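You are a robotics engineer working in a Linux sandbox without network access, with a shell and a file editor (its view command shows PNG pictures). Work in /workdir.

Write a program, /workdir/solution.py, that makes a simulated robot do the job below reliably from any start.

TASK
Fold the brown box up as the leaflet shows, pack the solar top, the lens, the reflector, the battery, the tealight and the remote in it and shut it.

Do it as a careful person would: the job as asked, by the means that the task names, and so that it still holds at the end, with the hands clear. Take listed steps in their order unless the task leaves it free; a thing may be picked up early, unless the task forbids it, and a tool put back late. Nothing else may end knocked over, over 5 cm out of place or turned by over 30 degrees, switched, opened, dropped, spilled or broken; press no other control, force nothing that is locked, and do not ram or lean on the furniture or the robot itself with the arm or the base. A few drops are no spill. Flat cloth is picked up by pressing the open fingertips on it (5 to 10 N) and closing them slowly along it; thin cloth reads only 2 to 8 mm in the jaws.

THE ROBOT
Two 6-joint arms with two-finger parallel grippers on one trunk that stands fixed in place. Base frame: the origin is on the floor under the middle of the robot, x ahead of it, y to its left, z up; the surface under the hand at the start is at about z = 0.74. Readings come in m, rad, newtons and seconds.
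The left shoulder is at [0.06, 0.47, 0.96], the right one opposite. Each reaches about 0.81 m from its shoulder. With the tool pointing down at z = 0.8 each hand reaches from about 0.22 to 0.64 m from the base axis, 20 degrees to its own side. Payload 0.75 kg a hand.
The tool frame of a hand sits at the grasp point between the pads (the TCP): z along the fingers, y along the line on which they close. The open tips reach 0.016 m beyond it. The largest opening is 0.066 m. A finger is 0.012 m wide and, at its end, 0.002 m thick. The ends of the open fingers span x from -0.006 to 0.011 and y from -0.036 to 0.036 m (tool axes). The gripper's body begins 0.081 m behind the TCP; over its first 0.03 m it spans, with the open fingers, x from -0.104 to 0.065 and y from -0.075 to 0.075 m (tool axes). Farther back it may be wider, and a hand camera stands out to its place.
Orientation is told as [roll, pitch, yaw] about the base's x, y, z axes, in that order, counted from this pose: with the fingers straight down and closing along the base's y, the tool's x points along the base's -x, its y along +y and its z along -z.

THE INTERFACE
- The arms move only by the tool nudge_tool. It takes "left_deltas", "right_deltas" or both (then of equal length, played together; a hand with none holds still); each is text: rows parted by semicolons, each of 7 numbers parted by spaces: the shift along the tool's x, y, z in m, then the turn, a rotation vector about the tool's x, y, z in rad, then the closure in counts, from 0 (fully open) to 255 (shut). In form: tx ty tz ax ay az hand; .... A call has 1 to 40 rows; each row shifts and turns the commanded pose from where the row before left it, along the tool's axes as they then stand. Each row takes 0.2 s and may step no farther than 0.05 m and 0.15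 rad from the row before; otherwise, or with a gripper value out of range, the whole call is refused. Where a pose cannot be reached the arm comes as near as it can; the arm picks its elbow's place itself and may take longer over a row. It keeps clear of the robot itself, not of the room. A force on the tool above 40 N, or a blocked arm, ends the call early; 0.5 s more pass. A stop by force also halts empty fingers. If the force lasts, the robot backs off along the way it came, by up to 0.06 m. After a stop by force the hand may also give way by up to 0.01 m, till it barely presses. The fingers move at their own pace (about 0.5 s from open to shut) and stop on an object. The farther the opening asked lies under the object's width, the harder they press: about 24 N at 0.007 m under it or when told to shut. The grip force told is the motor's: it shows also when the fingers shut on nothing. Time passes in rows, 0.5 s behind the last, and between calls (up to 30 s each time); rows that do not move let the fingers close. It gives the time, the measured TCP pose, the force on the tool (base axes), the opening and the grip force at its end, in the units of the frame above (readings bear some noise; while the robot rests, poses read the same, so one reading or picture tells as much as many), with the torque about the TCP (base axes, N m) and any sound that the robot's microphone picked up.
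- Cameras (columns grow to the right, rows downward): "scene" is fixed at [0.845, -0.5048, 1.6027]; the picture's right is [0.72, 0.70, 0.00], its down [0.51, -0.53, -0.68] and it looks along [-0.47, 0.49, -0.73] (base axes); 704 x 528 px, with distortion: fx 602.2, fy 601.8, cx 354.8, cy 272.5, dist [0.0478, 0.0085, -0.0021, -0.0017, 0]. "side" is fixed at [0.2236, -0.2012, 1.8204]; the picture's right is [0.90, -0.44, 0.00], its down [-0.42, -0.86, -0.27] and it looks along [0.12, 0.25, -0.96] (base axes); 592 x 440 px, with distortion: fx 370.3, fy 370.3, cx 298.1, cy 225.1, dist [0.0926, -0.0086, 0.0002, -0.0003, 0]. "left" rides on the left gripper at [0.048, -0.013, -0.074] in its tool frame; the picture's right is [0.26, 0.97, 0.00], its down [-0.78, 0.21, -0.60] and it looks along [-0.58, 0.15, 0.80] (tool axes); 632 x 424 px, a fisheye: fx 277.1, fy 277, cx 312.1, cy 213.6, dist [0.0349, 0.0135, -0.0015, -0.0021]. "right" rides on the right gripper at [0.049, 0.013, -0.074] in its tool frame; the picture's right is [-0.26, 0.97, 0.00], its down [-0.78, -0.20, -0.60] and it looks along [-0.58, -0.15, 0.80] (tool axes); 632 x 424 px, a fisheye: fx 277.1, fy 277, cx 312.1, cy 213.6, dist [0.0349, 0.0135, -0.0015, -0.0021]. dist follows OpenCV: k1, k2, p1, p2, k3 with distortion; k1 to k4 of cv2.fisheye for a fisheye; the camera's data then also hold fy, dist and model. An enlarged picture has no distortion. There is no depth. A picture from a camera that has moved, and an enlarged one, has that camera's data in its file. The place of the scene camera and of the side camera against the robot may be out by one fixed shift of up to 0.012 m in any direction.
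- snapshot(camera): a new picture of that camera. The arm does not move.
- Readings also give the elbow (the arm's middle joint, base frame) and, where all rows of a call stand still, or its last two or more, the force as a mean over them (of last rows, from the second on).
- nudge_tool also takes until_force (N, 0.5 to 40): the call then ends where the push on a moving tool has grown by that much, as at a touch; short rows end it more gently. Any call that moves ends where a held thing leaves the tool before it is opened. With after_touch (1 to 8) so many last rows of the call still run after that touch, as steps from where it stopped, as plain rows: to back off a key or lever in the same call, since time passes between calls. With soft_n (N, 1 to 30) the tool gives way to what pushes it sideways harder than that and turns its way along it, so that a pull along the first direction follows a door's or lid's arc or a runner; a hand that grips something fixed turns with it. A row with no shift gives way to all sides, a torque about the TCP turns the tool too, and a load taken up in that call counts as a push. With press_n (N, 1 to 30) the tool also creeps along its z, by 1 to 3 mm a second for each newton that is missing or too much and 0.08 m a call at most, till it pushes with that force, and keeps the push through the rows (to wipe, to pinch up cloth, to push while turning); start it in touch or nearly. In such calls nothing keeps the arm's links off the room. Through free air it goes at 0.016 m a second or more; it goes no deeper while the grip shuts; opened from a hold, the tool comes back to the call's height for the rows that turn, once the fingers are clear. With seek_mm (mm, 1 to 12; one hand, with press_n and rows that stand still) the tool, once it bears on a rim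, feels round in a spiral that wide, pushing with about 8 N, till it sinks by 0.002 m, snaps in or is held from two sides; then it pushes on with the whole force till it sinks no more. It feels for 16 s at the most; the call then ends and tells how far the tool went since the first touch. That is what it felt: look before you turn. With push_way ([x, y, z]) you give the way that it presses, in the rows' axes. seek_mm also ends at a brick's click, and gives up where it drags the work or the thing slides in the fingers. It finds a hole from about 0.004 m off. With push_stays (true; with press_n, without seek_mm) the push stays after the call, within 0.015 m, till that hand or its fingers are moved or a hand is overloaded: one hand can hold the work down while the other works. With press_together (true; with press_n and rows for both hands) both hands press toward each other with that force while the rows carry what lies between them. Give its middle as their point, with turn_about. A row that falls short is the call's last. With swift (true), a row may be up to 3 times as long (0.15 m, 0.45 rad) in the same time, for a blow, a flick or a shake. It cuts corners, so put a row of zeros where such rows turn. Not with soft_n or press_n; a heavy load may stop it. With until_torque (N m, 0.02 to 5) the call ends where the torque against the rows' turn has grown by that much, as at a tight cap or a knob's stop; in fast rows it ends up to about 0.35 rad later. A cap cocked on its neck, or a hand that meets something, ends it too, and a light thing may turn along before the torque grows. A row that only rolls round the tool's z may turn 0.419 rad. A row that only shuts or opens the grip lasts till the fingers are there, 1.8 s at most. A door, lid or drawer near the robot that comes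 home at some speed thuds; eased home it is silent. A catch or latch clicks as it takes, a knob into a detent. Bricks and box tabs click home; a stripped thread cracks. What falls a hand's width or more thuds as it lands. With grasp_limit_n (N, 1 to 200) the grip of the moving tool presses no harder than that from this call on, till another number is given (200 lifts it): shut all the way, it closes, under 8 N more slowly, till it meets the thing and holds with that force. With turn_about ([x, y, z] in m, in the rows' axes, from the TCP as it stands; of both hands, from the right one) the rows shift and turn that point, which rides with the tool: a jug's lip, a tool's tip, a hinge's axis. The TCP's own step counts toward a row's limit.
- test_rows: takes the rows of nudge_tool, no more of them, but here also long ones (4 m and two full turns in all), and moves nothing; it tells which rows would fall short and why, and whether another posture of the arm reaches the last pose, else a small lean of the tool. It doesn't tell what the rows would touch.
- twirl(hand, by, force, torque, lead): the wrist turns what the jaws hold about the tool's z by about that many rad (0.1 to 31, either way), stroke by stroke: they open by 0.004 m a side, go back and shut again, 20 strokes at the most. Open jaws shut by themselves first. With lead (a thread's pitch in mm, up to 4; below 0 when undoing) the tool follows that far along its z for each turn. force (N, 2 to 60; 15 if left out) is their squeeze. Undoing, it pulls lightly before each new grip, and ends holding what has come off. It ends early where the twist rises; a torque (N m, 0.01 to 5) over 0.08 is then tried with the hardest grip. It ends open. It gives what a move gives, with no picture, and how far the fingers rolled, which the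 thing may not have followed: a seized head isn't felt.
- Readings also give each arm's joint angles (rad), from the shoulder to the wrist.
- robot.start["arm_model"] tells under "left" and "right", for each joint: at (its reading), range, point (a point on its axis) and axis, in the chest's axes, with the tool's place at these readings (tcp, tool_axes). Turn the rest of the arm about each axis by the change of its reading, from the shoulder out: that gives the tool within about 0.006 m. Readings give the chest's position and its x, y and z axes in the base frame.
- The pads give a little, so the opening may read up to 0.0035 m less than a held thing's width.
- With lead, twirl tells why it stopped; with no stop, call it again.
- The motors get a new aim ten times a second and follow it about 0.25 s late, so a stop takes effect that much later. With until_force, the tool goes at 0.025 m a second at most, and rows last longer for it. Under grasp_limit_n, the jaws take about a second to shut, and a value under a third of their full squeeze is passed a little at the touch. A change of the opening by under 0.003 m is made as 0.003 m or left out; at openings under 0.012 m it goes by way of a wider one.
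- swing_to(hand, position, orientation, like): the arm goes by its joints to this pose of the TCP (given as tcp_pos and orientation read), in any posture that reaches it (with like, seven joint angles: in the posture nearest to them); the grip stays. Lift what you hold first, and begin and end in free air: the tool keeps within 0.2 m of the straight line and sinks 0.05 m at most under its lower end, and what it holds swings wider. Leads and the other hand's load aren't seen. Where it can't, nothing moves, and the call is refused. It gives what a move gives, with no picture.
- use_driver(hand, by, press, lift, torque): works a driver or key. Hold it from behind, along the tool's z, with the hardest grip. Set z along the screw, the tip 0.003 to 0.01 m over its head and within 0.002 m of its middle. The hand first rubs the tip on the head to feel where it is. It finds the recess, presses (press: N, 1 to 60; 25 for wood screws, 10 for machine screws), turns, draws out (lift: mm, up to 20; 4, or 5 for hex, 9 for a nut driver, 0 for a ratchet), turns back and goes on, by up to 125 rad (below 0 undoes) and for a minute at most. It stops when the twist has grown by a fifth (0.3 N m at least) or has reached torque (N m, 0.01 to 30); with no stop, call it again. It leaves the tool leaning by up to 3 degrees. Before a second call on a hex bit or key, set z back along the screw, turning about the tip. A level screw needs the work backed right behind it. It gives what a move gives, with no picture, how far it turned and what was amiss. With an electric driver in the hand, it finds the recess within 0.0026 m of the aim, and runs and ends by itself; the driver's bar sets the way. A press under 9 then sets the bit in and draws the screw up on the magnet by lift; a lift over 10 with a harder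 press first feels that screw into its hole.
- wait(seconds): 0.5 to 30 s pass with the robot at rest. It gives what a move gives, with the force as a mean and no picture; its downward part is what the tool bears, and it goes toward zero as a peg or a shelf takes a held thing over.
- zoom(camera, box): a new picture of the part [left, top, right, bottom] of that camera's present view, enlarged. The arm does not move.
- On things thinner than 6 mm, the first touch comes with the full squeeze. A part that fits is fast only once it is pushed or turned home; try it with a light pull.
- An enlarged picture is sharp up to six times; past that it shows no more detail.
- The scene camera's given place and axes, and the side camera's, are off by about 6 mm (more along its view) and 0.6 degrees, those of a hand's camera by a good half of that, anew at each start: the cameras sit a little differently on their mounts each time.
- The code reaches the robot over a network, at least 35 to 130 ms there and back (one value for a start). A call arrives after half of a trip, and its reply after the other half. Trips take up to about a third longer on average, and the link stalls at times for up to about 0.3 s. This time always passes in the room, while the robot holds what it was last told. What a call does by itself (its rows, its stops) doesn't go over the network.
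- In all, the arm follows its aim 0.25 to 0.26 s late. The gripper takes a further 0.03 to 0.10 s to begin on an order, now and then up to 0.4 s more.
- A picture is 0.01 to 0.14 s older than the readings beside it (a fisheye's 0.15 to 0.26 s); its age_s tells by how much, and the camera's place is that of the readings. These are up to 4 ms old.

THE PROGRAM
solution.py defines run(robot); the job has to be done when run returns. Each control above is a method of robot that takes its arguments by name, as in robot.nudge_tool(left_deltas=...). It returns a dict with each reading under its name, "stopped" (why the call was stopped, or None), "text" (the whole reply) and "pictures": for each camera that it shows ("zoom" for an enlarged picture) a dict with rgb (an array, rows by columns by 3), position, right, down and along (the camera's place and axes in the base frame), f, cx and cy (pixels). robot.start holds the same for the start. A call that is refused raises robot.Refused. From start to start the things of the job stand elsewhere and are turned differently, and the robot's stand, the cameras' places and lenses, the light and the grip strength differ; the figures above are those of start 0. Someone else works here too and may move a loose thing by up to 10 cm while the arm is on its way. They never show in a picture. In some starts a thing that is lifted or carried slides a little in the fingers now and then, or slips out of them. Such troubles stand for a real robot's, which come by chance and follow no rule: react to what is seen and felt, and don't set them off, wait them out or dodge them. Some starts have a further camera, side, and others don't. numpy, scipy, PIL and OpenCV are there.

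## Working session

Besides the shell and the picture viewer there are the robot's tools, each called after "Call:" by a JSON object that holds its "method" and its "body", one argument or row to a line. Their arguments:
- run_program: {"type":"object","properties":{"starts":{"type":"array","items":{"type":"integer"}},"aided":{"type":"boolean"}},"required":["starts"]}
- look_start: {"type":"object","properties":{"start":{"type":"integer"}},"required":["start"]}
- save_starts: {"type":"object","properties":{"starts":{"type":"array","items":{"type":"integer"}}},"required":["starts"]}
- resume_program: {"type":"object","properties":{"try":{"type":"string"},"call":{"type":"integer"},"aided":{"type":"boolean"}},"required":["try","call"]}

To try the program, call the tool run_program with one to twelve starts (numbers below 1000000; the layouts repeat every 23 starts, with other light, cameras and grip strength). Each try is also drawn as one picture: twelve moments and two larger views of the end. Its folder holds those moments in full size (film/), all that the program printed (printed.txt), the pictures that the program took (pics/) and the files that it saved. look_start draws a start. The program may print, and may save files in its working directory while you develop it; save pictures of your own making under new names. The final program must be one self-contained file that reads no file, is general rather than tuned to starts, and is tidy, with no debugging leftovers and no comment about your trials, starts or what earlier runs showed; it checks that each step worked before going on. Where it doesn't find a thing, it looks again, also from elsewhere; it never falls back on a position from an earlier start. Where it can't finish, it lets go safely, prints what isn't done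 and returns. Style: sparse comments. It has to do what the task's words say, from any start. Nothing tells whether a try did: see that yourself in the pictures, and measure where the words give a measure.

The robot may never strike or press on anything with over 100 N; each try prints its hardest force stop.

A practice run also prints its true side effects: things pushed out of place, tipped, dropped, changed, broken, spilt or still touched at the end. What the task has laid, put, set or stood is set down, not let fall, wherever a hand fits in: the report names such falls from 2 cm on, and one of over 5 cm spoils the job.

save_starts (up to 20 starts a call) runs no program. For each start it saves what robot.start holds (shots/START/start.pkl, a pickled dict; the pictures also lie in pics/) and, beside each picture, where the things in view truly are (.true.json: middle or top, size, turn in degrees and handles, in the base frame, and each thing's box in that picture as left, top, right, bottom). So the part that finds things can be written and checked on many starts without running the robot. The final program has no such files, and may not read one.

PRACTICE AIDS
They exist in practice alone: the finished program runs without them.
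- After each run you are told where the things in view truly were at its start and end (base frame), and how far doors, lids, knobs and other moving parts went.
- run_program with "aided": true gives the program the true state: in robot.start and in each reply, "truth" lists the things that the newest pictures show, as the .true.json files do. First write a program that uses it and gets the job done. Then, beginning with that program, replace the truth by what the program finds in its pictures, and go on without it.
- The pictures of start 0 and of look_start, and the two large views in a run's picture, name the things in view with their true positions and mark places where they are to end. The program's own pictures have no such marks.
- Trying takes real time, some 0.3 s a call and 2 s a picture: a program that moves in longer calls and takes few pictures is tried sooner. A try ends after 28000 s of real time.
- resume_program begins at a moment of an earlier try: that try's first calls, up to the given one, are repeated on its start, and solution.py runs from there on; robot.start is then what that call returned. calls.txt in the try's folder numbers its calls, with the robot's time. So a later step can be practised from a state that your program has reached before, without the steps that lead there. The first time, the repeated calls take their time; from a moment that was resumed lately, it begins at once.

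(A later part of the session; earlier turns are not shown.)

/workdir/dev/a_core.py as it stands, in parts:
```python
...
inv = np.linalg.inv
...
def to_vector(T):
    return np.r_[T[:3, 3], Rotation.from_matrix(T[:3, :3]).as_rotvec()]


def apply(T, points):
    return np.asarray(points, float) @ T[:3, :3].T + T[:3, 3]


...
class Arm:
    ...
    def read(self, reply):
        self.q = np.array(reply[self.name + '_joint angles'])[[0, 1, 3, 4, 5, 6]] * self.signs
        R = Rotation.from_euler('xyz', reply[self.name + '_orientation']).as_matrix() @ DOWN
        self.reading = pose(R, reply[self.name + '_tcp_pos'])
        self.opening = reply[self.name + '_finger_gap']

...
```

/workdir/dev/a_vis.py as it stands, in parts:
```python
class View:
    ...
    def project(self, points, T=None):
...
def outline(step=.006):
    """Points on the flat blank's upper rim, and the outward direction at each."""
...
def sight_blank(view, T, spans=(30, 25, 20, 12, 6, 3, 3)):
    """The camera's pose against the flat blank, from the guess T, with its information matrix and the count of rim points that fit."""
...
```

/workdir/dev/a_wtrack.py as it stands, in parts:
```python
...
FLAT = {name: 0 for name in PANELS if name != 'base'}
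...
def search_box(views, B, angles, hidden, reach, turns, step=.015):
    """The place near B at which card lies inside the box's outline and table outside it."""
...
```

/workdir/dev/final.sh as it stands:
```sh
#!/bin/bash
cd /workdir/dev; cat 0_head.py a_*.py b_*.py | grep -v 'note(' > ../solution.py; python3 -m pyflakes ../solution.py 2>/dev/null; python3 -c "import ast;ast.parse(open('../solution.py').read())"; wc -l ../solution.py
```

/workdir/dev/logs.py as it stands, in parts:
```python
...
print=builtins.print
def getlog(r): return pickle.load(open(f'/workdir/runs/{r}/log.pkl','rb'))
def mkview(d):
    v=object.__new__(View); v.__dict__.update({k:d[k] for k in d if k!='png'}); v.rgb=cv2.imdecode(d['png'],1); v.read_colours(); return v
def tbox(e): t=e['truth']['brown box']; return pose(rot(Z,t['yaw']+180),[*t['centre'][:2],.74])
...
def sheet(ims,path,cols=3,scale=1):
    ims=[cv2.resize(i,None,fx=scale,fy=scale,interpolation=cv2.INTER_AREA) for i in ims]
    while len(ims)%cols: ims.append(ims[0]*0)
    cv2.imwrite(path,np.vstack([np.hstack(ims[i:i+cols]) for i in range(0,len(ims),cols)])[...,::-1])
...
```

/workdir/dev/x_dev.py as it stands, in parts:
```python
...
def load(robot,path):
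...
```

```bash
cd /workdir && sed -n 1,54p dev/a_vis.py; sed -n 108,135p dev/a_wtrack.py; cat dev/logs.py | head -40; ls runs/080_start113/pics | head -24 | tr '\n' ' '; ls shots | tr '\n' ' '
```

```text
class View:
    """A picture with its camera. T is the camera's pose: x right, y down, z along."""

    def __init__(self, picture, name, arm=None):
        self.name, self.arm, self.rgb = name, arm, picture['rgb']
        self.model, self.dist = picture.get('model'), picture.get('dist')
        self.focal = np.array([picture['f'], picture.get('fy', picture['f'])])
        self.centre = np.array([picture['cx'], picture['cy']])
        u, _, v = np.linalg.svd(np.array([picture['right'], picture['down'], picture['along']]).T)
        self.T = pose(u @ v, picture['position'])
        if arm:
            if arm.eye is None:
                arm.eye = arm.first_eye = inv(arm.reading) @ self.T
            self.q = arm.q
            self.T = arm.now @ arm.eye
        self.read_colours()

    def read_colours(self):
        """Maps of colour and light against the table's, and of card (1), table (-1) and what is too dark to tell."""
        rgb = cv2.GaussianBlur(self.rgb.astype(np.float32), (0, 0), .7) + 4
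        uv = self.project(np.stack(np.meshgrid(np.arange(.25, .6, .01), np.arange(-.55, .5, .01), TABLE), -1).reshape(-1, 3))
        seen = rgb[tuple(uv[self.inside(uv)].astype(int).T[::-1])]
        seen = np.vstack([seen, rgb[::40, ::40].reshape(-1, 3)])
        seen = seen[seen.mean(1) > .6 * np.percentile(seen.mean(1), 85)]
        hue = np.log(seen[:, 0] / seen[:, 2])
        self.colour = rgb / np.median(seen[hue < np.percentile(hue, 10) + .08], 0)
        self.light, self.brown = self.colour.mean(2), self.colour[..., 0] - self.colour[..., 2]
        card = np.clip((np.log(self.colour[..., 0] / self.colour[..., 2]) - .25) / .12, -1, 1)
        self.dark = ((self.light < .5) & (self.brown < .08)).astype(np.float32)
        self.card = card * (1 - self.dark)

    def project(self, points, T=None):
        p = apply(inv(self.T if T is None else T), points)
        xy, z = p[..., :2], p[..., 2:]
        if self.model == 'fisheye':
            r = np.linalg.norm(xy, axis=-1, keepdims=True) + 1e-12
            a = np.arctan2(r, z)
            xy = xy / r * a * np.polyval([*self.dist[::-1], 1], a * a)
        else:
            xy = xy / np.maximum(z, 1e-3)
            if self.model:
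                k1, k2, p1, p2, k3 = self.dist
                x, y = xy[..., 0], xy[..., 1]
                r = x * x + y * y
                g = 1 + r * (k1 + r * (k2 + r * k3))
                xy = np.stack([x * g + 2 * p1 * x * y + p2 * (r + 2 * x * x), y * g + p1 * (r + 2 * y * y) + 2 * p2 * x * y], -1)
        return xy * self.focal + self.centre

    def inside(self, uv, margin=4):
        return np.all((uv > margin) & (uv < np.array(self.rgb.shape[1::-1]) - 1 - margin), -1)


def agreement(views, B, angles, hidden):
    """How well the pictures show the edges that the box would have."""
    poses, total = panel_poses(B, angles), 0
    for view in views:
        points, across, _, free = contour(view, poses, hidden)
        _, strength, blind = find_edges(view, points, across, free, .002)
        astray = sample(view.card, view.project(points - .004 * across)) < -.5
        total += ((strength - .35 - astray) * ~blind).sum()
    return total


def search_box(views, B, angles, hidden, reach, turns, step=.015):
    """The place near B at which card lies inside the box's outline and table outside it."""
    shifts = np.arange(-reach, reach + 1e-6, step)
    shifts = np.stack(np.meshgrid(shifts, shifts, [0]), -1).reshape(-1, 1, 3)
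    scores = np.zeros((len(turns), len(shifts)))
    for view in views:
        points, across, _, free = contour(view, panel_poses(B, angles), hidden)
        points, across = points[free][::2], across[free][::2]
        card = cv2.GaussianBlur(view.card, (0, 0), 2)
        for i, degrees in enumerate(turns):
            for side in -1, 1:
                uv = view.project(apply(turn(Z, degrees, B[:3, 3]), points + side * .8 * step * across) + shifts)
                scores[i] -= side * (sample(card, uv) * view.inside(uv)).sum(1)
    i, k = np.unravel_index(scores.argmax(), scores.shape)
    return shift(shifts[k, 0]) @ turn(Z, turns[i], B[:3, 3]) @ B


exec(open('/workdir/dev/off.py').read())
print=builtins.print
def getlog(r): return pickle.load(open(f'/workdir/runs/{r}/log.pkl','rb'))
def mkview(d):
    v=object.__new__(View); v.__dict__.update({k:d[k] for k in d if k!='png'}); v.rgb=cv2.imdecode(d['png'],1); v.read_colours(); return v
def tbox(e): t=e['truth']['brown box']; return pose(rot(Z,t['yaw']+180),[*t['centre'][:2],.74])
def tangles(e):
    A={n:0 for n in HINGES}
    for n,t in e['truth'].items():
        if 'now' in t and n.startswith('brown box'): A[partname(n)]=t['now']
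    return A
def sheet(ims,path,cols=3,scale=1):
    ims=[cv2.resize(i,None,fx=scale,fy=scale,interpolation=cv2.INTER_AREA) for i in ims]
    while len(ims)%cols: ims.append(ims[0]*0)
    cv2.imwrite(path,np.vstack([np.hstack(ims[i:i+cols]) for i in range(0,len(ims),cols)])[...,::-1])
RUNS=['050_start0','051_start0','052_start14','052_start17','052_start20','053_start8','053_start14','053_start15','053_start17','053_start20']

def overlay(v,B,A):
    im=v.rgb.copy(); p,m,o,f=contour(v,panel_poses(B,A)); miss,st,bl=find_edges(v,p,m,f,.003)
    for uv,ff,s_,b in zip(v.project(p),f,st,bl): cv2.circle(im,tuple(np.round(uv*8).astype(int)),9,(90,90,255) if b else ((0,255,0) if ff else (0,255,255)) if s_>.3 else (255,0,0),-1,cv2.LINE_AA,3)
    return im
000_left.json 000_left.png 000_right.json 000_right.png 000_scene.json 000_scene.png 000_side.json 000_side.png 009_left.json 009_left.png 012_left.json 012_left.png 016_left.json 016_left.png 019_left.json 019_left.png 023_left.json 023_left.png 026_left.json 026_left.png 030_left.json 030_left.png 034_left.json 034_left.png 0 1 10 11 12 13 14 15 16 17 18 19 2 20 21 22 3 4 5 6 7 8 9 
```

```bash
cd /workdir && cat dev/off.py; cat > dev/tc0.py <<'EOF'
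exec(open('/workdir/dev/logs.py').read())
ims=[]
for r,i in ('080_start113',8),('080_start122',0),('080_start119',7):
    L=getlog(r); e=L[i]; v=mkview(e['views'][0]); B=tbox(e)
    print(r,'eye',1000*to_vector(inv(L[0]['views'][0]['tool'])@L[0]['views'][0]['T']))
    seen=search_box([v],B,FLAT,(),.06,range(-12,13,3),.01)
    print(' search',1000*to_vector(inv(B)@seen))
    im=v.rgb.copy()
    for G,c in (B,(255,0,0)),(seen,(0,0,255)):
        C,H,n=sight_blank(v,inv(G)@v.T); print('  count',n,1000*to_vector(inv(v.T)@B@C))
        for uv in v.project(apply(G,outline()[0])): cv2.circle(im,tuple(int(a) for a in uv),1,c,-1)
    for uv in v.project(outline()[0],C): cv2.circle(im,tuple(int(a) for a in uv),1,(0,255,0),-1)
    ims.append(im)
sheet(ims[:2],'/tmp/c.png',2)
EOF
python3 dev/tc0.py
```

```text
import glob
src=''.join(open(f).read() for f in sorted(glob.glob('/workdir/dev/[ab]_*.py')))+open('/workdir/dev/x_dev.py').read()
exec(src)
np.set_printoptions(precision=3)
def start(s): return pickle.load(open(f'/workdir/shots/{s}/start.pkl','rb'))
class Fake:
    def __init__(s,n): s.start=start(n); s.Refused=Exception
def dist(arm,T): return np.linalg.norm(T[:3,3]-HAND*T[:3,2]-arm.shoulder)
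080_start113 eye [  48.629  -12.854  -73.152 -543.203 -421.067 1263.669]
 search [-32.984 -53.963   0.      0.      0.    104.72 ]
  count 135 [ -0.558   1.041  -4.026 -72.88   12.095  45.82 ]
  count 135 [ -0.559   1.041  -4.026 -72.88   12.095  45.82 ]
080_start122 eye [  48.753  -13.177  -73.06  -542.816 -418.732 1262.847]
 search [ 39.819 -10.697   0.      0.      0.     52.36 ]
  count 178 [  7.347   1.946  -0.202  64.743  -5.879 -35.676]
  count 178 [  7.347   1.946  -0.202  64.743  -5.879 -35.676]
080_start119 eye [  48.552  -12.931  -72.988 -543.15  -418.748 1263.021]
 search [ 1.219 -9.925  0.     0.     0.     0.   ]
  count 74 [  0.822   6.724  -7.326  20.574  27.605 -16.639]
  count 74 [  0.673   7.097  -7.353  21.745  27.892 -17.05 ]
```

View /tmp/c.png

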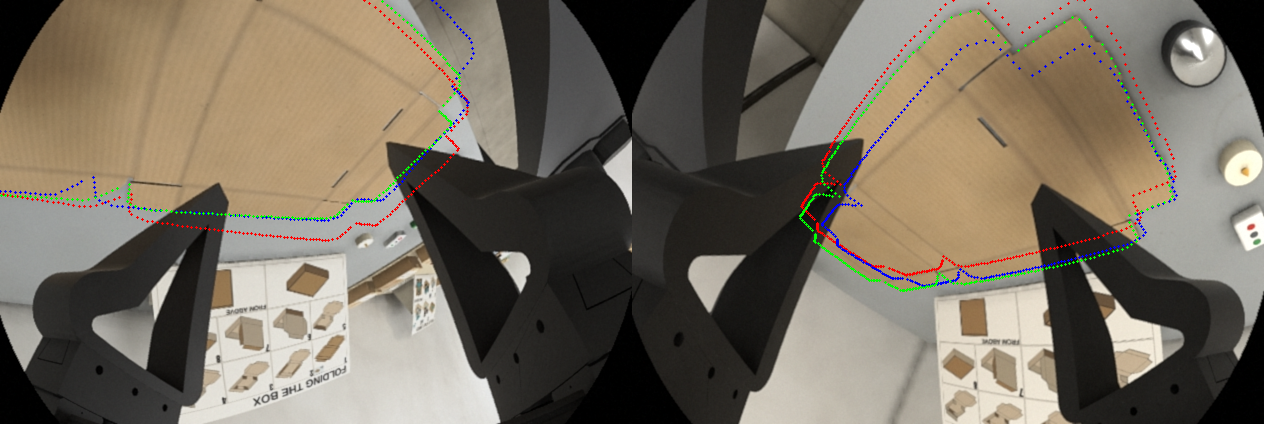

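```bash
cd /workdir && sed -i "s/000_scene.true.json')) if/000_scene.true.json'))['things'] if/" dev/tc1.py; time python3 dev/tc1.py '080' 2>&1 | tail -12
```

```text
10 ok 10 min count [74, 91, 92, 93, 97, 103, 105, 107] first [125, 128, 128, 131, 135, 137, 138, 153] max misfit [np.float64(0.82), np.float64(0.83), np.float64(0.85), np.float64(0.91), np.float64(0.98), np.float64(1.04)] secs 10
080_start119 True 74 135 128 1.04 0.86 2 [ 3. -4.] -0.5 [-10. -12.] 9
real	0m56.604s
user	1m49.152s
sys	0m0.474s
```

```bash
cd /workdir && sed -n '/^class Hold/,/^def crease_side/p' dev/a_fold.py | head -150; grep -n "^def \|^class " dev/a_fold.py
```

```text
class Hold:
    """One hand that pins the card to the table."""

    def __init__(self, rig, arm, B, spot, lean=35, force=20, hover=.005):
        self.rig, self.arm, self.force, self.hover = rig, arm, force, hover
        self.T = tool_at(stance(arm, B, lean)[0], apply(B, [*spot, CARD]), corner())
        rig.travel({arm: (shift(0, 0, .09) @ self.T, .012)})
        rig.move({arm: [shift(0, 0, hover) @ self.T]}, step=.02)
        rig.settle([arm], .002)

    def against(self, push):
        return self.arm.pushing(self.T, -.45 * push * [1, 1, 0] - self.force * Z, corner())

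    def press(self):
        self.rig.move({self.arm: [self.against(0 * Z)]}, step=.005)
        return self

    def release(self, height=.09):
        self.rig.move({self.arm: [shift(0, 0, self.hover) @ self.T]}, step=.008)
        self.rig.move({self.arm: [shift(0, 0, height) @ self.T]})


class Fold:
    """One hand that pushes a flap over, from where its rim stands a little off the table."""

    def __init__(self, rig, arm, H, reach, start, lean=35, tilt=8):
        self.rig, self.arm, self.H, self.reach, self.start = rig, arm, H, reach, start
        self.R, self.side = stance(arm, H, lean, tilt)
        self.slope, self.depth, self.floor = 83 - tilt, .008 if tilt < 20 else .01, 0

    def hover(self):
        self.rig.travel({self.arm: (shift(0, 0, .09) @ self.tool(self.start, .008 * X), self.gap(self.start))})
        return self

    def touch(self):
        self.rig.land(self.arm, self.tool(self.start, .008 * X))
        self.rig.move({self.arm: [self.tool(self.start)]}, step=.004)
        return self

    def gap(self, angle):
        return np.interp(angle, [30, 60, 110, 150], [OPEN, .025, .025, .014])

    def point(self, angle):
        return corner(self.side, self.gap(angle))

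    def place(self, angle):
        edge, face = self.reach * polar(angle) - CARD / 2 * polar(angle + 90), polar(max(angle, self.slope))
        return edge - face * min(self.depth, (edge[2] - self.floor) / face[2])

    def tool(self, angle, off=0 * X):
        return tool_at(self.R, apply(self.H, self.place(angle) + off), self.point(angle))

    def push(self, hold, top, dwell=4):
        rig, arm, bias, angle = self.rig, self.arm, 0 * X, self.start
        for goal in [*np.arange(angle + 2, top - 3, 10), top, top, top]:
            ways = {arm: [], hold.arm: []}
            for angle in (angle + goal) / 2, goal:
                way = polar(max(angle + 90, self.slope + 85))
                force = self.H[:3, :3] @ way * (min(2.5 + .135 * angle, 7) if self.slope > 60 else 7) / (way @ polar(angle + 90))
                ways[arm].append((arm.pushing(self.tool(angle, bias), force, self.point(angle)), self.gap(angle)))
                ways[hold.arm].append(hold.against(force))
            if not rig.move(ways, step=.005):
                break
            if goal == top:
                rig.call('wait', seconds=dwell)
            miss = apply(inv(self.H) @ arm.now, self.point(angle)) - self.place(angle)
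            bias = bias - .6 * miss
            note(rig, f' a {angle} e {1000*miss@polar(angle):.1f} {1000*miss@polar(angle+90):.1f} b {1000*bias@polar(angle):.1f} {1000*bias@polar(angle+90):.1f}', 'side|wing|flap')
        back = [self.tool(a) for a in np.arange(angle, .5 * top, -10)] + [self.tool(.5 * top, .008 * X)]
        rig.move({arm: back + [shift(0, 0, .05) @ back[-1]], hold.arm: [hold.against(0 * Z)]}, step=.008)


def drag(rig, B, G):
    """Presses both hands on the flat blank and slides it towards G."""
    spots = {rig.left: (0, .13), rig.right: (.02, -.2)}

    def tool(arm, share, z=CARD):
        place = apply(B @ from_vector(share * to_vector(inv(B) @ G)), [*spots[arm], z])
        return tool_at(stance(arm, shift(B[:3, 3]), 25)[0], place, corner())

    force = {arm: 4 * unit((tool(arm, 1) - tool(arm, 0))[:3, 3]) - 12 * Z for arm in spots}
    rig.travel({arm: (tool(arm, 0, .07), .02) for arm in spots})
    rig.move({arm: [tool(arm, 0, .008)] for arm in spots}, step=.015)
    rig.settle(rig.arms, .002)
    rig.move({arm: [arm.pushing(tool(arm, 0), -12 * Z, corner())] for arm in spots}, step=.005)
    rig.move({arm: [arm.pushing(tool(arm, t), force[arm], corner()) for t in (.1, .5, 1.3, 1.3)] for arm in spots}, step=.008)
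    rig.move({arm: [shift(0, 0, .004) @ arm.now, shift(0, 0, .07) @ arm.now] for arm in spots}, step=.01)


def crease_side(rig, B, sx, flat, top=40):
3:def corner(side=0, gap=0.):
8:def hinge(x, y, heading):
13:def stance(arm, H, lean, tilt=0):
19:class Hold:
41:class Fold:
91:def drag(rig, B, G):
108:def crease_side(rig, B, sx, flat, top=40):
143:def fold_side(rig, B, sx, start, top):
150:def fold_ears(rig, B, sy, ears, top):
158:def crease_front(rig, B, top=42):
175:def finger_hull(R, side, gap, depth):
182:def fold_ear(rig, arm, B, sx, sy, top=158, start=-25):
221:def roll_front(rig, B, shape):
274:def push_upright(rig, H):
287:def lock_front(rig, H, hold):
306:def seat_front(rig, B):
324:def press_front(rig, B):
337:def pinch(rig, arm, T):
345:def let_go(rig, arm, T):
349:def take_front(rig, B, x=.002, z=.018):
354:def carry(rig, B, G):
362:def slip_under(rig, B, T, run_up=.025, gap=OPEN):
380:def raise_wing(rig, B, sx, top=45):
412:def fold_wing(rig, B, sx, start, top):
419:def fold_flap(rig, B, start, top):
430:def on_lid(angle, reach):
436:def under_lid(arm, H, angle, off=0 * X):
440:def raise_lid(rig, B):
454:def span(arm, H, upper, lower, force=0 * X, lean=0):
462:def upper_tip(arm, H):
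466:def shut_lid(rig, B, start):
```

```bash
cd /workdir && time python3 dev/tc1.py '07[02467]|061|079' 2>&1 | tail -14
```

```text
53 ok 53 min count [64, 72, 73, 73, 74, 75, 75, 76] first [105, 114, 116, 117, 118, 122, 123, 126] max misfit [np.float64(0.99), np.float64(0.99), np.float64(1.01), np.float64(1.04), np.float64(1.09), np.float64(1.11)] secs 9
070_start50 True 73 137 134 0.96 0.83 2 [ 3. -3.] -0.5 [-12.   8.] 9
070_start51 True 64 158 114 0.88 0.82 2 [2. 5.] 0.6 [-17.  -8.] 8
074_start50 True 74 136 134 0.84 0.76 3 [ 3. -3.] -0.5 [-12.   8.] 9
077_start111 True 72 105 144 0.89 0.73 2 [-5. -7.] -0.6 [2. 6.] 7
077_start119 True 73 135 130 0.81 0.75 3 [ 3. -5.] -0.5 [-10. -12.] 8
real	4m48.513s
user	9m16.332s
sys	0m1.597s
```

```bash
cd /workdir && sed -n '337,411p' dev/a_fold.py; python3 - <<'EOF'
import pickle,numpy as np,glob,collections
np.set_printoptions(linewidth=220,suppress=True,formatter={'float':lambda v:f'{v:3.0f}'})
top=collections.defaultdict(list)
for f in sorted(glob.glob('/workdir/runs/080*/jlog.pkl')):
    best={}
    for e in pickle.load(open(f,'rb')):
        k=(e['tag'],e['arm'],'/'.join(e['st'][1:3])); best[k]=max(best.get(k,0),np.linalg.norm(e['F']))
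    for k,v in best.items(): top[k].append(v)
for k,v in top.items():
    if max(v)>29: print(k,np.array(v))
for r,a,b in ('106',558,575),('119',582,600):
    for e in pickle.load(open(f'/workdir/runs/080_start{r}/jlog.pkl','rb')):
        if a+3<e['n']<b and e['arm']=='left': print(r,e['n'],e['st'][1:3],'off',1000*e['off'],'z',round(1000*(e['tip'][2]-.74)),np.array(e['F']),round(1000*e['gap']))
EOF
```

```text
def pinch(rig, arm, T):
    rig.travel({arm: (shift(0, 0, .07) @ T, .03)})
    rig.move({arm: [T]}, step=.015)
    rig.settle([arm], .002)
    rig.move({arm: [(T, 0), T, T]})
    return T


def let_go(rig, arm, T):
    rig.move({arm: [(T, .03), T, shift(0, 0, .07) @ T]})


def take_front(rig, B, x=.002, z=.018):
    lean = np.interp(B[1, 3], [-.1, .1], [25, -3])
    return pinch(rig, rig.left, tool_at(stance(rig.left, B @ hinge(0, .103, 90), lean)[0], apply(B, [x, .103, z])))


def carry(rig, B, G):
    """Takes the tray by its front wall and slides it to G."""
    T = G @ inv(B) @ take_front(rig, B)
    rig.move({rig.left: [T]}, step=.008)
    rig.settle([rig.left], .002)
    let_go(rig, rig.left, T)


def slip_under(rig, B, T, run_up=.025, gap=OPEN):
    """Tilts the tray so that the lid leaves the table while the right hand's lower finger slides under it to T. The left hand keeps its grip."""
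    left, right = rig.arms
    inside = shift(0, 0, .009) @ T
    outside = shift(-run_up * B[:3, 1]) @ inside
    rig.travel({right: (shift(0, 0, .09) @ outside, gap)})
    rig.move({right: [outside]}, step=.015)
    held = take_front(rig, B)
    rig.move({left: [B @ turn(X, -15, [0, .106, 0]) @ inv(B) @ held] * 2}, step=.005)
    note(rig, ' tilted', 'wall|lid|inner')
    rig.move({right: [inside]}, step=.01)
    rig.settle([right], .0015)
    rig.move({right: [T]}, step=.005)
    rig.move({left: [held] * 2}, step=.005)
    note(rig, ' lowered', 'wall|lid|inner')
    return held


def raise_wing(rig, B, sx, top=45):
    """Slips a finger under the end of a wing and bends it up while the other hand pins the lid."""
    arm = rig.right
    R, lower = stance(arm, B @ hinge(0, 0, -90), 15 * (sx > 0), 45)
    point = fingertip(lower, OPEN)

    def place(angle):
        x, _, z = .033 * polar(angle)
        return np.array([sx * (.098 + x + .0086), -.323, max(z - .009, .005)])

    def tool(angle, off=0 * X):
        return tool_at(R, apply(B, place(angle) + off), point)

    let_go(rig, rig.left, slip_under(rig, B, tool(22), .035))
    hold = Hold(rig, rig.left, B, (sx * .025, -.26), 42, 20, .02)
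    bias, angle = 0 * X, 22
    for goal in 22, 34, top, top:
        ways = {arm: [], hold.arm: []}
        for angle in (angle + goal) / 2, goal:
            force = B[:3, :3] @ (9 * polar(angle + 90) * [sx, 0, 1] + 5 * Y)
            ways[arm].append(arm.pushing(tool(angle, bias), force, point))
            ways[hold.arm].append(hold.against(force))
        rig.move(ways, step=.004)
        if goal == top:
            rig.call('wait', seconds=2)
        miss = apply(inv(B) @ arm.now, point) - place(angle)
        bias = bias - .6 * miss
        note(rig, f' w {angle} e {1000*miss}', 'wall|lid|inner')
    rig.move({arm: [tool(20), tool(20, -.03 * Y), tool(20, .06 * Z - .04 * Y)], hold.arm: [hold.against(0 * Z)]}, step=.008)
    hold.release()


('creasing the near side', 'right', 'push/crease_side') [ 24  28  27  28  26  28  25  29  29]
('creasing the near side', 'left', 'push/crease_side') [ 27  28  30  27  27  26  23  26  27]
('creasing the far side', 'right', 'press/crease_side') [ 25  26  25  25  27  33  26  28  26]
('creasing the far side', 'right', 'push/crease_side') [ 26  26  26  25  28  31  24  28  26]
('folding the far side up', 'left', 'press/fold_side') [ 27  25  26  30  26  25  26  29  26]
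('folding the far side up', 'left', 'push/fold_side') [ 26  26  26  26  26  28  28  30  27]
('folding the near side up', 'right', 'press/fold_side') [ 24  24  25  24  28  23  25  30  26]
('folding the near side up', 'left', 'push/fold_side') [ 29  27  26  28  28  30  28  30  26]
('creasing the front wall', 'left', 'press/crease_front') [ 24  28  26  28  27  25  31  28  24]
('creasing the front wall', 'right', 'press/roll_front') [ 30  25  23  25  26  26  27  27  26]
('creasing the front wall', 'right', 'roll_front/roll') [ 30  26  27  25  27  26  32  26  28]
('creasing the far wing', 'left', 'raise_wing/<lambda>') [ 37  23  31  37  38  36  37  35  28]
('folding the far wing in', 'left', 'press/fold_wing') [ 26  24  25  28  30  27  23  27  27]
('folding the far wing in', 'left', 'push/fold_wing') [ 25  24  23  27  27  32  26  28  25]
('creasing the near wing', 'left', 'raise_wing/<lambda>') [ 34  34  28  36  32  34  36  35  32]
('folding the near wing in', 'left', 'push/fold_wing') [ 23  26  27  27  25  28  27  29  24]
('folding the flap in', 'left', 'push/fold_flap') [ 35  34  32  35  37  36  38  39  32]
106 562 ['pinch', 'take_front'] off [  0   1   1] z 19 [  1  -1   4] 30
106 563 ['pinch', 'take_front'] off [  0   1   1] z 19 [ -0  -0   6] 8
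106 564 ['slip_under', 'raise_wing'] off [  1   1   1] z 19 [ 11  -3  -5] 9
106 567 ['slip_under', 'raise_wing'] off [  1   1   1] z 19 [ -6   3   2] 8
106 568 ['let_go', 'raise_wing'] off [ -0  -0   1] z 89 [  0   1  -8] 30
106 569 ['__init__', 'raise_wing'] off [ -0  -0   2] z 99 [ -9  12   4] 12
106 570 ['__init__', 'raise_wing'] off [  1  -1   4] z 31 [ -6   8   4] 12
106 571 ['settle', '__init__'] off [ -0   1  -2] z 25 [  2  -1   4] 12
106 572 ['settle', '__init__'] off [ -0   0  -0] z 26 [-11  11   4] 12
106 573 ['raise_wing', '<lambda>'] off [  0   0   0] z 5 [ -1   1   1] 12
106 574 ['raise_wing', '<lambda>'] off [  9 -15  39] z 4 [ -7   9  20] 12
119 586 ['pinch', 'take_front'] off [  2   4  -1] z 17 [  1  -1   4] 30
119 587 ['settle', 'pinch'] off [ -2   1  -1] z 17 [  1   0  -6] 30
119 588 ['settle', 'pinch'] off [  0  -0  -1] z 17 [ -0   0  -5] 30
119 589 ['pinch', 'take_front'] off [  1  -1  -1] z 17 [  2  -0   0] 8
119 590 ['slip_under', 'raise_wing'] off [ -0   1  -1] z 17 [ 10  -4  -1] 8
119 595 ['slip_under', 'raise_wing'] off [  1   0   0] z 18 [ -7   6   1] 8
119 596 ['let_go', 'raise_wing'] off [  2  -1   1] z 89 [  0  -0  -6] 30
119 597 ['__init__', 'raise_wing'] off [ -3  -2   1] z 98 [ -9  11   3] 12
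119 598 ['__init__', 'raise_wing'] off [ -2  -2   3] z 29 [ -8  10   5] 12
119 599 ['settle', '__init__'] off [  1  -0  -1] z 25 [-10  11   5] 12
```

```bash
cd /workdir && sed -i 's/if count > 70:/if count > 60:/' dev/b_job.py && dev/final.sh && diff bak/final_1300.py solution.py; cp solution.py bak/final_1610.py
```

```text
1536 ../solution.py
89c89,90
<         self.trim, self.astray, self.kept_off = np.zeros(6), False, 0
---
>         self.trim, self.kept_off = np.zeros(6), 0
>         self.astray = True  # the commanded pose isn't known till a swing has set it
177c178
<         q = arm.reach(T)
---
>         q, arm.trim = arm.reach(T), np.zeros(6)
876a878,884
> def best_sight(view, places):
>     """The best sighting of the blank, from guesses at its place and at the tilt of the camera."""
>     tilts = [turn(X, 0)] + [turn(axis, degrees) for axis in (X, Y) for degrees in (-4, 4)]
>     guesses = [inv(places[0]) @ view.T @ tilt for tilt in tilts] + [inv(B) @ view.T for B in places[1:]]
>     return max((sight_blank(view, T) for T in guesses), key=lambda sighting: sighting[2])
> 
> 
1224a1233
>     arm.astray = True
1287,1289c1296,1298
<                 seen = search_box([view], self.B, FLAT, (), .06, range(-12, 13, 3), .01) if i < 2 else self.B
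<                 camera, information, count = sight_blank(view, inv(seen) @ view.T)
<                 if count > 40:
---
>                 found = search_box([view], self.B, FLAT, (), .06, range(-12, 13, 3), .01)
>                 camera, information, count = best_sight(view, [self.B, found])
>                 if count > 60:
1291a1301,1303
>                     if misfit > 2 and len(sightings) > 1:
>                         sightings.pop()
>                         x, self.B, misfit = calibrate(rig.arms, sightings, first, x)
```

Call:
{"method": "run_program", "body": {
  "starts": [123,124,125,126,127,128,129,130,131,132,133]
}}

```text
start 123: the program ran to its end; ended at 1858 s after 851 calls; force stops 2, the hardest at 40 N; side effects: none; picture: runs/081_start123/film.png
truly, at the start (base frame, m): brown box middle [0.41, -0.03, 0.741], turned 165.0 degrees; solar top middle [0.28, 0.269, 0.75], turned -10.0 degrees; brown box inside top [0.409, -0.031, 0.743], turned 165.0 degrees; lens middle [0.265, 0.374, 0.751], turned -22.0 degrees; reflector middle [0.406, 0.276, 0.752], turned -12.0 degrees; battery middle [0.393, 0.367, 0.748], turned -7.0 degrees; tealight middle [0.562, 0.226, 0.753], turned -6.0 degrees; remote middle [0.5, 0.35, 0.748], turned -16.0 degrees; brown box right side middle [0.287, 0.004, 0.741], turned to 0.0 degrees (shut 90.0, open 0.0); brown box right front ear middle [0.322, 0.132, 0.741], turned to -0.0 degrees (shut 90.0, open 0.0); brown box front wall middle [0.445, 0.098, 0.741], turned to -0.0 degrees (shut 90.0, open 0.0); brown box right back ear middle [0.252, -0.123, 0.741], turned to 0.0 degrees (shut 90.0, open 0.0); brown box wall top middle [0.452, 0.126, 0.741], turned to -0.0 degrees (shut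 90.0, open 0.0); brown box inner wall middle [0.46, 0.153, 0.741], turned to 0.0 degrees (shut 90.0, open 0.0); brown box back wall middle [0.374, -0.157, 0.741], turned to -0.0 degrees (shut 90.0, open 0.0); brown box left side middle [0.532, -0.064, 0.741], turned to 0.0 degrees (shut 90.0, open 0.0)
truly, at the end (base frame, m): brown box middle [0.401, 0.203, 0.741], turned 179.0 degrees; solar top middle [0.437, 0.14, 0.753], turned -11.0 degrees; brown box inside top [0.401, 0.201, 0.743], turned 179.0 degrees; lens middle [0.359, 0.144, 0.754], turned -98.0 degrees; reflector middle [0.443, 0.195, 0.755], turned -28.0 degrees; battery middle [0.359, 0.204, 0.751], turned -91.0 degrees; tealight middle [0.363, 0.256, 0.756], turned -51.0 degrees; remote middle [0.443, 0.26, 0.751], turned -91.0 degrees; brown box right front ear middle [0.331, 0.308, 0.767], turned to 89.6 degrees (shut 90.0, open 0.0); brown box right side middle [0.3, 0.205, 0.767], turned to 90.1 degrees (shut 90.0, open 0.0); brown box right lid wing middle [0.306, 0.201, 0.772], turned to 96.1 degrees (shut 90.0, open 0.0); brown box wall top middle [0.403, 0.306, 0.793], turned to 87.8 degrees (shut 90.0, open 0.0); brown box lid flap middle [0.403, 0.298, 0.771], turned to 87.2 degrees (shut 90.0, open 0.0); brown box inner wall middle [0.403, 0.303, 0.768], turned to 91.4 degrees (shut 90.0, open 0.0); brown box front wall middle [0.403, 0.31, 0.767], turned to 89.4 degrees (shut 90.0, open 0.0); brown box lid middle [0.401, 0.196, 0.792], turned to 92.4 degrees (shut 90.0, open 0.0)
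truly, parts that move: brown box right side turns from 90 (shut) to 0 (open) degrees: 0 at the start, 0 to 153.9 on the way, 90.1 at the end; brown box right front ear turns from 90 (shut) to 0 (open) degrees: -0 at the start, -56.5 to 155.8 on the way, 89.6 at the end; brown box front wall turns from 90 (shut) to 0 (open) degrees: -0 at the start, -0.1 to 90.7 on the way, 89.4 at the end; brown box right back ear turns from 90 (shut) to 0 (open) degrees: 0 at the start, -56.5 to 154.7 on the way, 89.5 at the end; brown box wall top turns from 90 (shut) to 0 (open) degrees: -0 at the start, -0 to 98.2 on the way, 87.8 at the end; brown box inner wall turns from 90 (shut) to 0 (open) degrees: 0 at the start, 0 to 108.6 on the way, 91.4 at the end; brown box back wall turns from 90 (shut) to 0 (open) degrees: -0 at the start, -3.1 to 90.5 on the way, 87.5 at the end; brown box left side turns from 90 (shut) to 0 (open) degrees: 0 at the start, 0 to 157.8 on the way, 90.3 at the end
The box is folded, packed and shut.

start 124: the program ran to its end; ended at 1866 s after 865 calls; force stops 0; side effects: none; picture: runs/081_start124/film.png
truly, at the start (base frame, m): brown box middle [0.409, -0.054, 0.741], turned 161.0 degrees; solar top middle [0.319, 0.25, 0.75], turned 31.0 degrees; brown box inside top [0.409, -0.056, 0.743], turned 161.0 degrees; lens middle [0.34, 0.389, 0.751], turned -17.0 degrees; reflector middle [0.54, 0.197, 0.752], turned 15.0 degrees; battery middle [0.459, 0.392, 0.748], turned -10.0 degrees; tealight middle [0.477, 0.296, 0.753], turned 32.0 degrees; remote middle [0.587, 0.371, 0.748], turned -4.0 degrees; brown box right side middle [0.289, -0.013, 0.741], turned to 0.0 degrees (shut 90.0, open 0.0); brown box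 right front ear middle [0.331, 0.112, 0.741], turned to -0.0 degrees (shut 90.0, open 0.0); brown box right back ear middle [0.247, -0.138, 0.741], turned to 0.0 degrees (shut 90.0, open 0.0); brown box front wall middle [0.452, 0.071, 0.741], turned to -0.0 degrees (shut 90.0, open 0.0); brown box wall top middle [0.461, 0.099, 0.741], turned to -0.0 degrees (shut 90.0, open 0.0); brown box inner wall middle [0.47, 0.125, 0.741], turned to 0.0 degrees (shut 90.0, open 0.0); brown box back wall middle [0.367, -0.179, 0.741], turned to -0.0 degrees (shut 90.0, open 0.0); brown box left side middle [0.53, -0.095, 0.741], turned to 0.0 degrees (shut 90.0, open 0.0)
truly, at the end (base frame, m): brown box middle [0.402, 0.201, 0.741], turned 179.0 degrees; lens middle [0.361, 0.141, 0.754], turned -94.0 degrees; reflector middle [0.442, 0.189, 0.755], turned -31.0 degrees; battery middle [0.365, 0.2, 0.751], turned -90.0 degrees; tealight middle [0.365, 0.254, 0.756], turned 1.0 degrees; remote middle [0.447, 0.252, 0.751], turned -91.0 degrees; brown box right front ear middle [0.332, 0.305, 0.767], turned to 89.6 degrees (shut 90.0, open 0.0); brown box right side middle [0.301, 0.202, 0.767], turned to 90.0 degrees (shut 90.0, open 0.0); brown box right lid wing middle [0.308, 0.199, 0.773], turned to 97.5 degrees (shut 90.0, open 0.0); brown box wall top middle [0.404, 0.304, 0.793], turned to 87.5 degrees (shut 90.0, open 0.0); brown box lid flap middle [0.404, 0.296, 0.772], turned to 87.5 degrees (shut 90.0, open 0.0); brown box inner wall middle [0.404, 0.3, 0.768], turned to 91.7 degrees (shut 90.0, open 0.0); brown box front wall middle [0.404, 0.307, 0.767], turned to 89.4 degrees (shut 90.0, open 0.0); brown box lid middle [0.402, 0.194, 0.793], turned to 92.1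 degrees (shut 90.0, open 0.0); brown box right back ear middle [0.327, 0.098, 0.767], turned to 89.5 degrees (shut 90.0, open 0.0); brown box left front ear middle [0.476, 0.303, 0.767], turned to 89.6 degrees (shut 90.0, open 0.0)
truly, parts that move: brown box right side turns from 90 (shut) to 0 (open) degrees: 0 at the start, 0 to 154.7 on the way, 90 at the end; brown box right front ear turns from 90 (shut) to 0 (open) degrees: -0 at the start, -58.1 to 153.6 on the way, 89.6 at the end; brown box right back ear turns from 90 (shut) to 0 (open) degrees: 0 at the start, -58 to 153.2 on the way, 89.5 at the end; brown box front wall turns from 90 (shut) to 0 (open) degrees: -0 at the start, -0.1 to 91 on the way, 89.4 at the end; brown box wall top turns from 90 (shut) to 0 (open) degrees: -0 at the start, -0 to 97.5 on the way, 87.5 at the end; brown box inner wall turns from 90 (shut) to 0 (open) degrees: 0 at the start, 0 to 109.9 on the way, 91.7 at the end; brown box back wall turns from 90 (shut) to 0 (open) degrees: -0 at the start, -3.2 to 90.5 on the way, 87.5 at the end; brown box left side turns from 90 (shut) to 0 (open) degrees: 0 at the start, 0 to 146.8 on the way, 89.1 at the end
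The box is folded, packed and shut.

start 125: the program ran to its end; ended at 1698 s after 765 calls; force stops 0; side effects: none; picture: runs/081_start125/film.png
truly, at the start (base frame, m): brown box middle [0.476, -0.044, 0.741], turned -173.0 degrees; solar top middle [0.329, 0.22, 0.75], turned -15.0 degrees; brown box inside top [0.476, -0.046, 0.743], turned -173.0 degrees; lens middle [0.376, 0.339, 0.751], turned 28.0 degrees; reflector middle [0.475, 0.254, 0.752], turned -21.0 degrees; battery middle [0.469, 0.335, 0.748], turned -1.0 degrees; tealight middle [0.591, 0.251, 0.753], turned 26.0 degrees; remote middle [0.552, 0.328, 0.748], turned -13.0 degrees; brown box right front ear middle [0.335, 0.073, 0.741], turned to -0.0 degrees (shut 90.0, open 0.0); brown box right side middle [0.35, -0.058, 0.741], turned to 0.0 degrees (shut 90.0, open 0.0); brown box inner wall middle [0.454, 0.144, 0.741], turned to 0.0 degrees (shut 90.0, open 0.0); brown box wall top middle [0.458, 0.116, 0.741], turned to -0.0 degrees (shut 90.0, open 0.0); brown box front wall middle [0.461, 0.087, 0.741], turned to -0.0 degrees (shut 90.0, open 0.0); brown box right back ear middle [0.365, -0.189, 0.741], turned to 0.0 degrees (shut 90.0, open 0.0); brown box left front ear middle [0.587, 0.102, 0.741], turned to -0.0 degrees (shut 90.0, open 0.0); brown box back wall middle [0.491, -0.175, 0.741], turned to -0.0 degrees (shut 90.0, open 0.0)
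truly, at the end (base frame, m): brown box middle [0.408, 0.195, 0.741], turned -179.0 degrees; solar top middle [0.449, 0.136, 0.753], turned -29.0 degrees; brown box inside top [0.408, 0.193, 0.743], turned -179.0 degrees; lens middle [0.368, 0.132, 0.754], turned -2.0 degrees; reflector middle [0.448, 0.188, 0.755], turned -49.0 degrees; battery middle [0.37, 0.195, 0.751], turned -90.0 degrees; tealight middle [0.37, 0.247, 0.756], turned -19.0 degrees; remote middle [0.45, 0.252, 0.751], turned -89.0 degrees; brown box right front ear middle [0.334, 0.297, 0.767], turned to 89.6 degrees (shut 90.0, open 0.0); brown box right side middle [0.307, 0.193, 0.767], turned to 89.5 degrees (shut 90.0, open 0.0); brown box right lid wing middle [0.312, 0.19, 0.772], turned to 92.0 degrees (shut 90.0, open 0.0); brown box wall top middle [0.407, 0.298, 0.793], turned to 89.1 degrees (shut 90.0, open 0.0); brown box lid flap middle [0.407, 0.29, 0.771], turned to 87.2 degrees (shut 90.0, open 0.0); brown box inner wall middle [0.407, 0.294, 0.768], turned to 90.1 degrees (shut 90.0, open 0.0); brown box front wall middle [0.407, 0.301, 0.767], turned to 89.4 degrees (shut 90.0, open 0.0); brown box lid middle [0.408, 0.187, 0.792], turned to 92.5 degrees (shut 90.0, open 0.0)
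truly, parts that move: brown box right front ear turns from 90 (shut) to 0 (open) degrees: -0 at the start, -41.2 to 153.7 on the way, 89.6 at the end; brown box right side turns from 90 (shut) to 0 (open) degrees: 0 at the start, -0.1 to 149.9 on the way, 89.5 at the end; brown box inner wall turns from 90 (shut) to 0 (open) degrees: 0 at the start, 0 to 109.3 on the way, 90.1 at the end; brown box wall top turns from 90 (shut) to 0 (open) degrees: -0 at the start, -0 to 97.3 on the way, 89.1 at the end; brown box front wall turns from 90 (shut) to 0 (open) degrees: -0 at the start, -0.1 to 90.9 on the way, 89.4 at the end; brown box right back ear turns from 90 (shut) to 0 (open) degrees: 0 at the start, -41.2 to 154.6 on the way, 89.4 at the end; brown box left front ear turns from 90 (shut) to 0 (open) degrees: -0 at the start, -55 to 156.4 on the way, 89.6 at the end; brown box back wall turns from 90 (shut) to 0 (open) degrees: -0 at the start, -3.2 to 90.5 on the way, 87.6 at the end
The box is folded, packed and shut.

start 126: the program ran to its end; ended at 1868 s after 836 calls; force stops 2, the hardest at 40 N; side effects: none; picture: runs/081_start126/film.png
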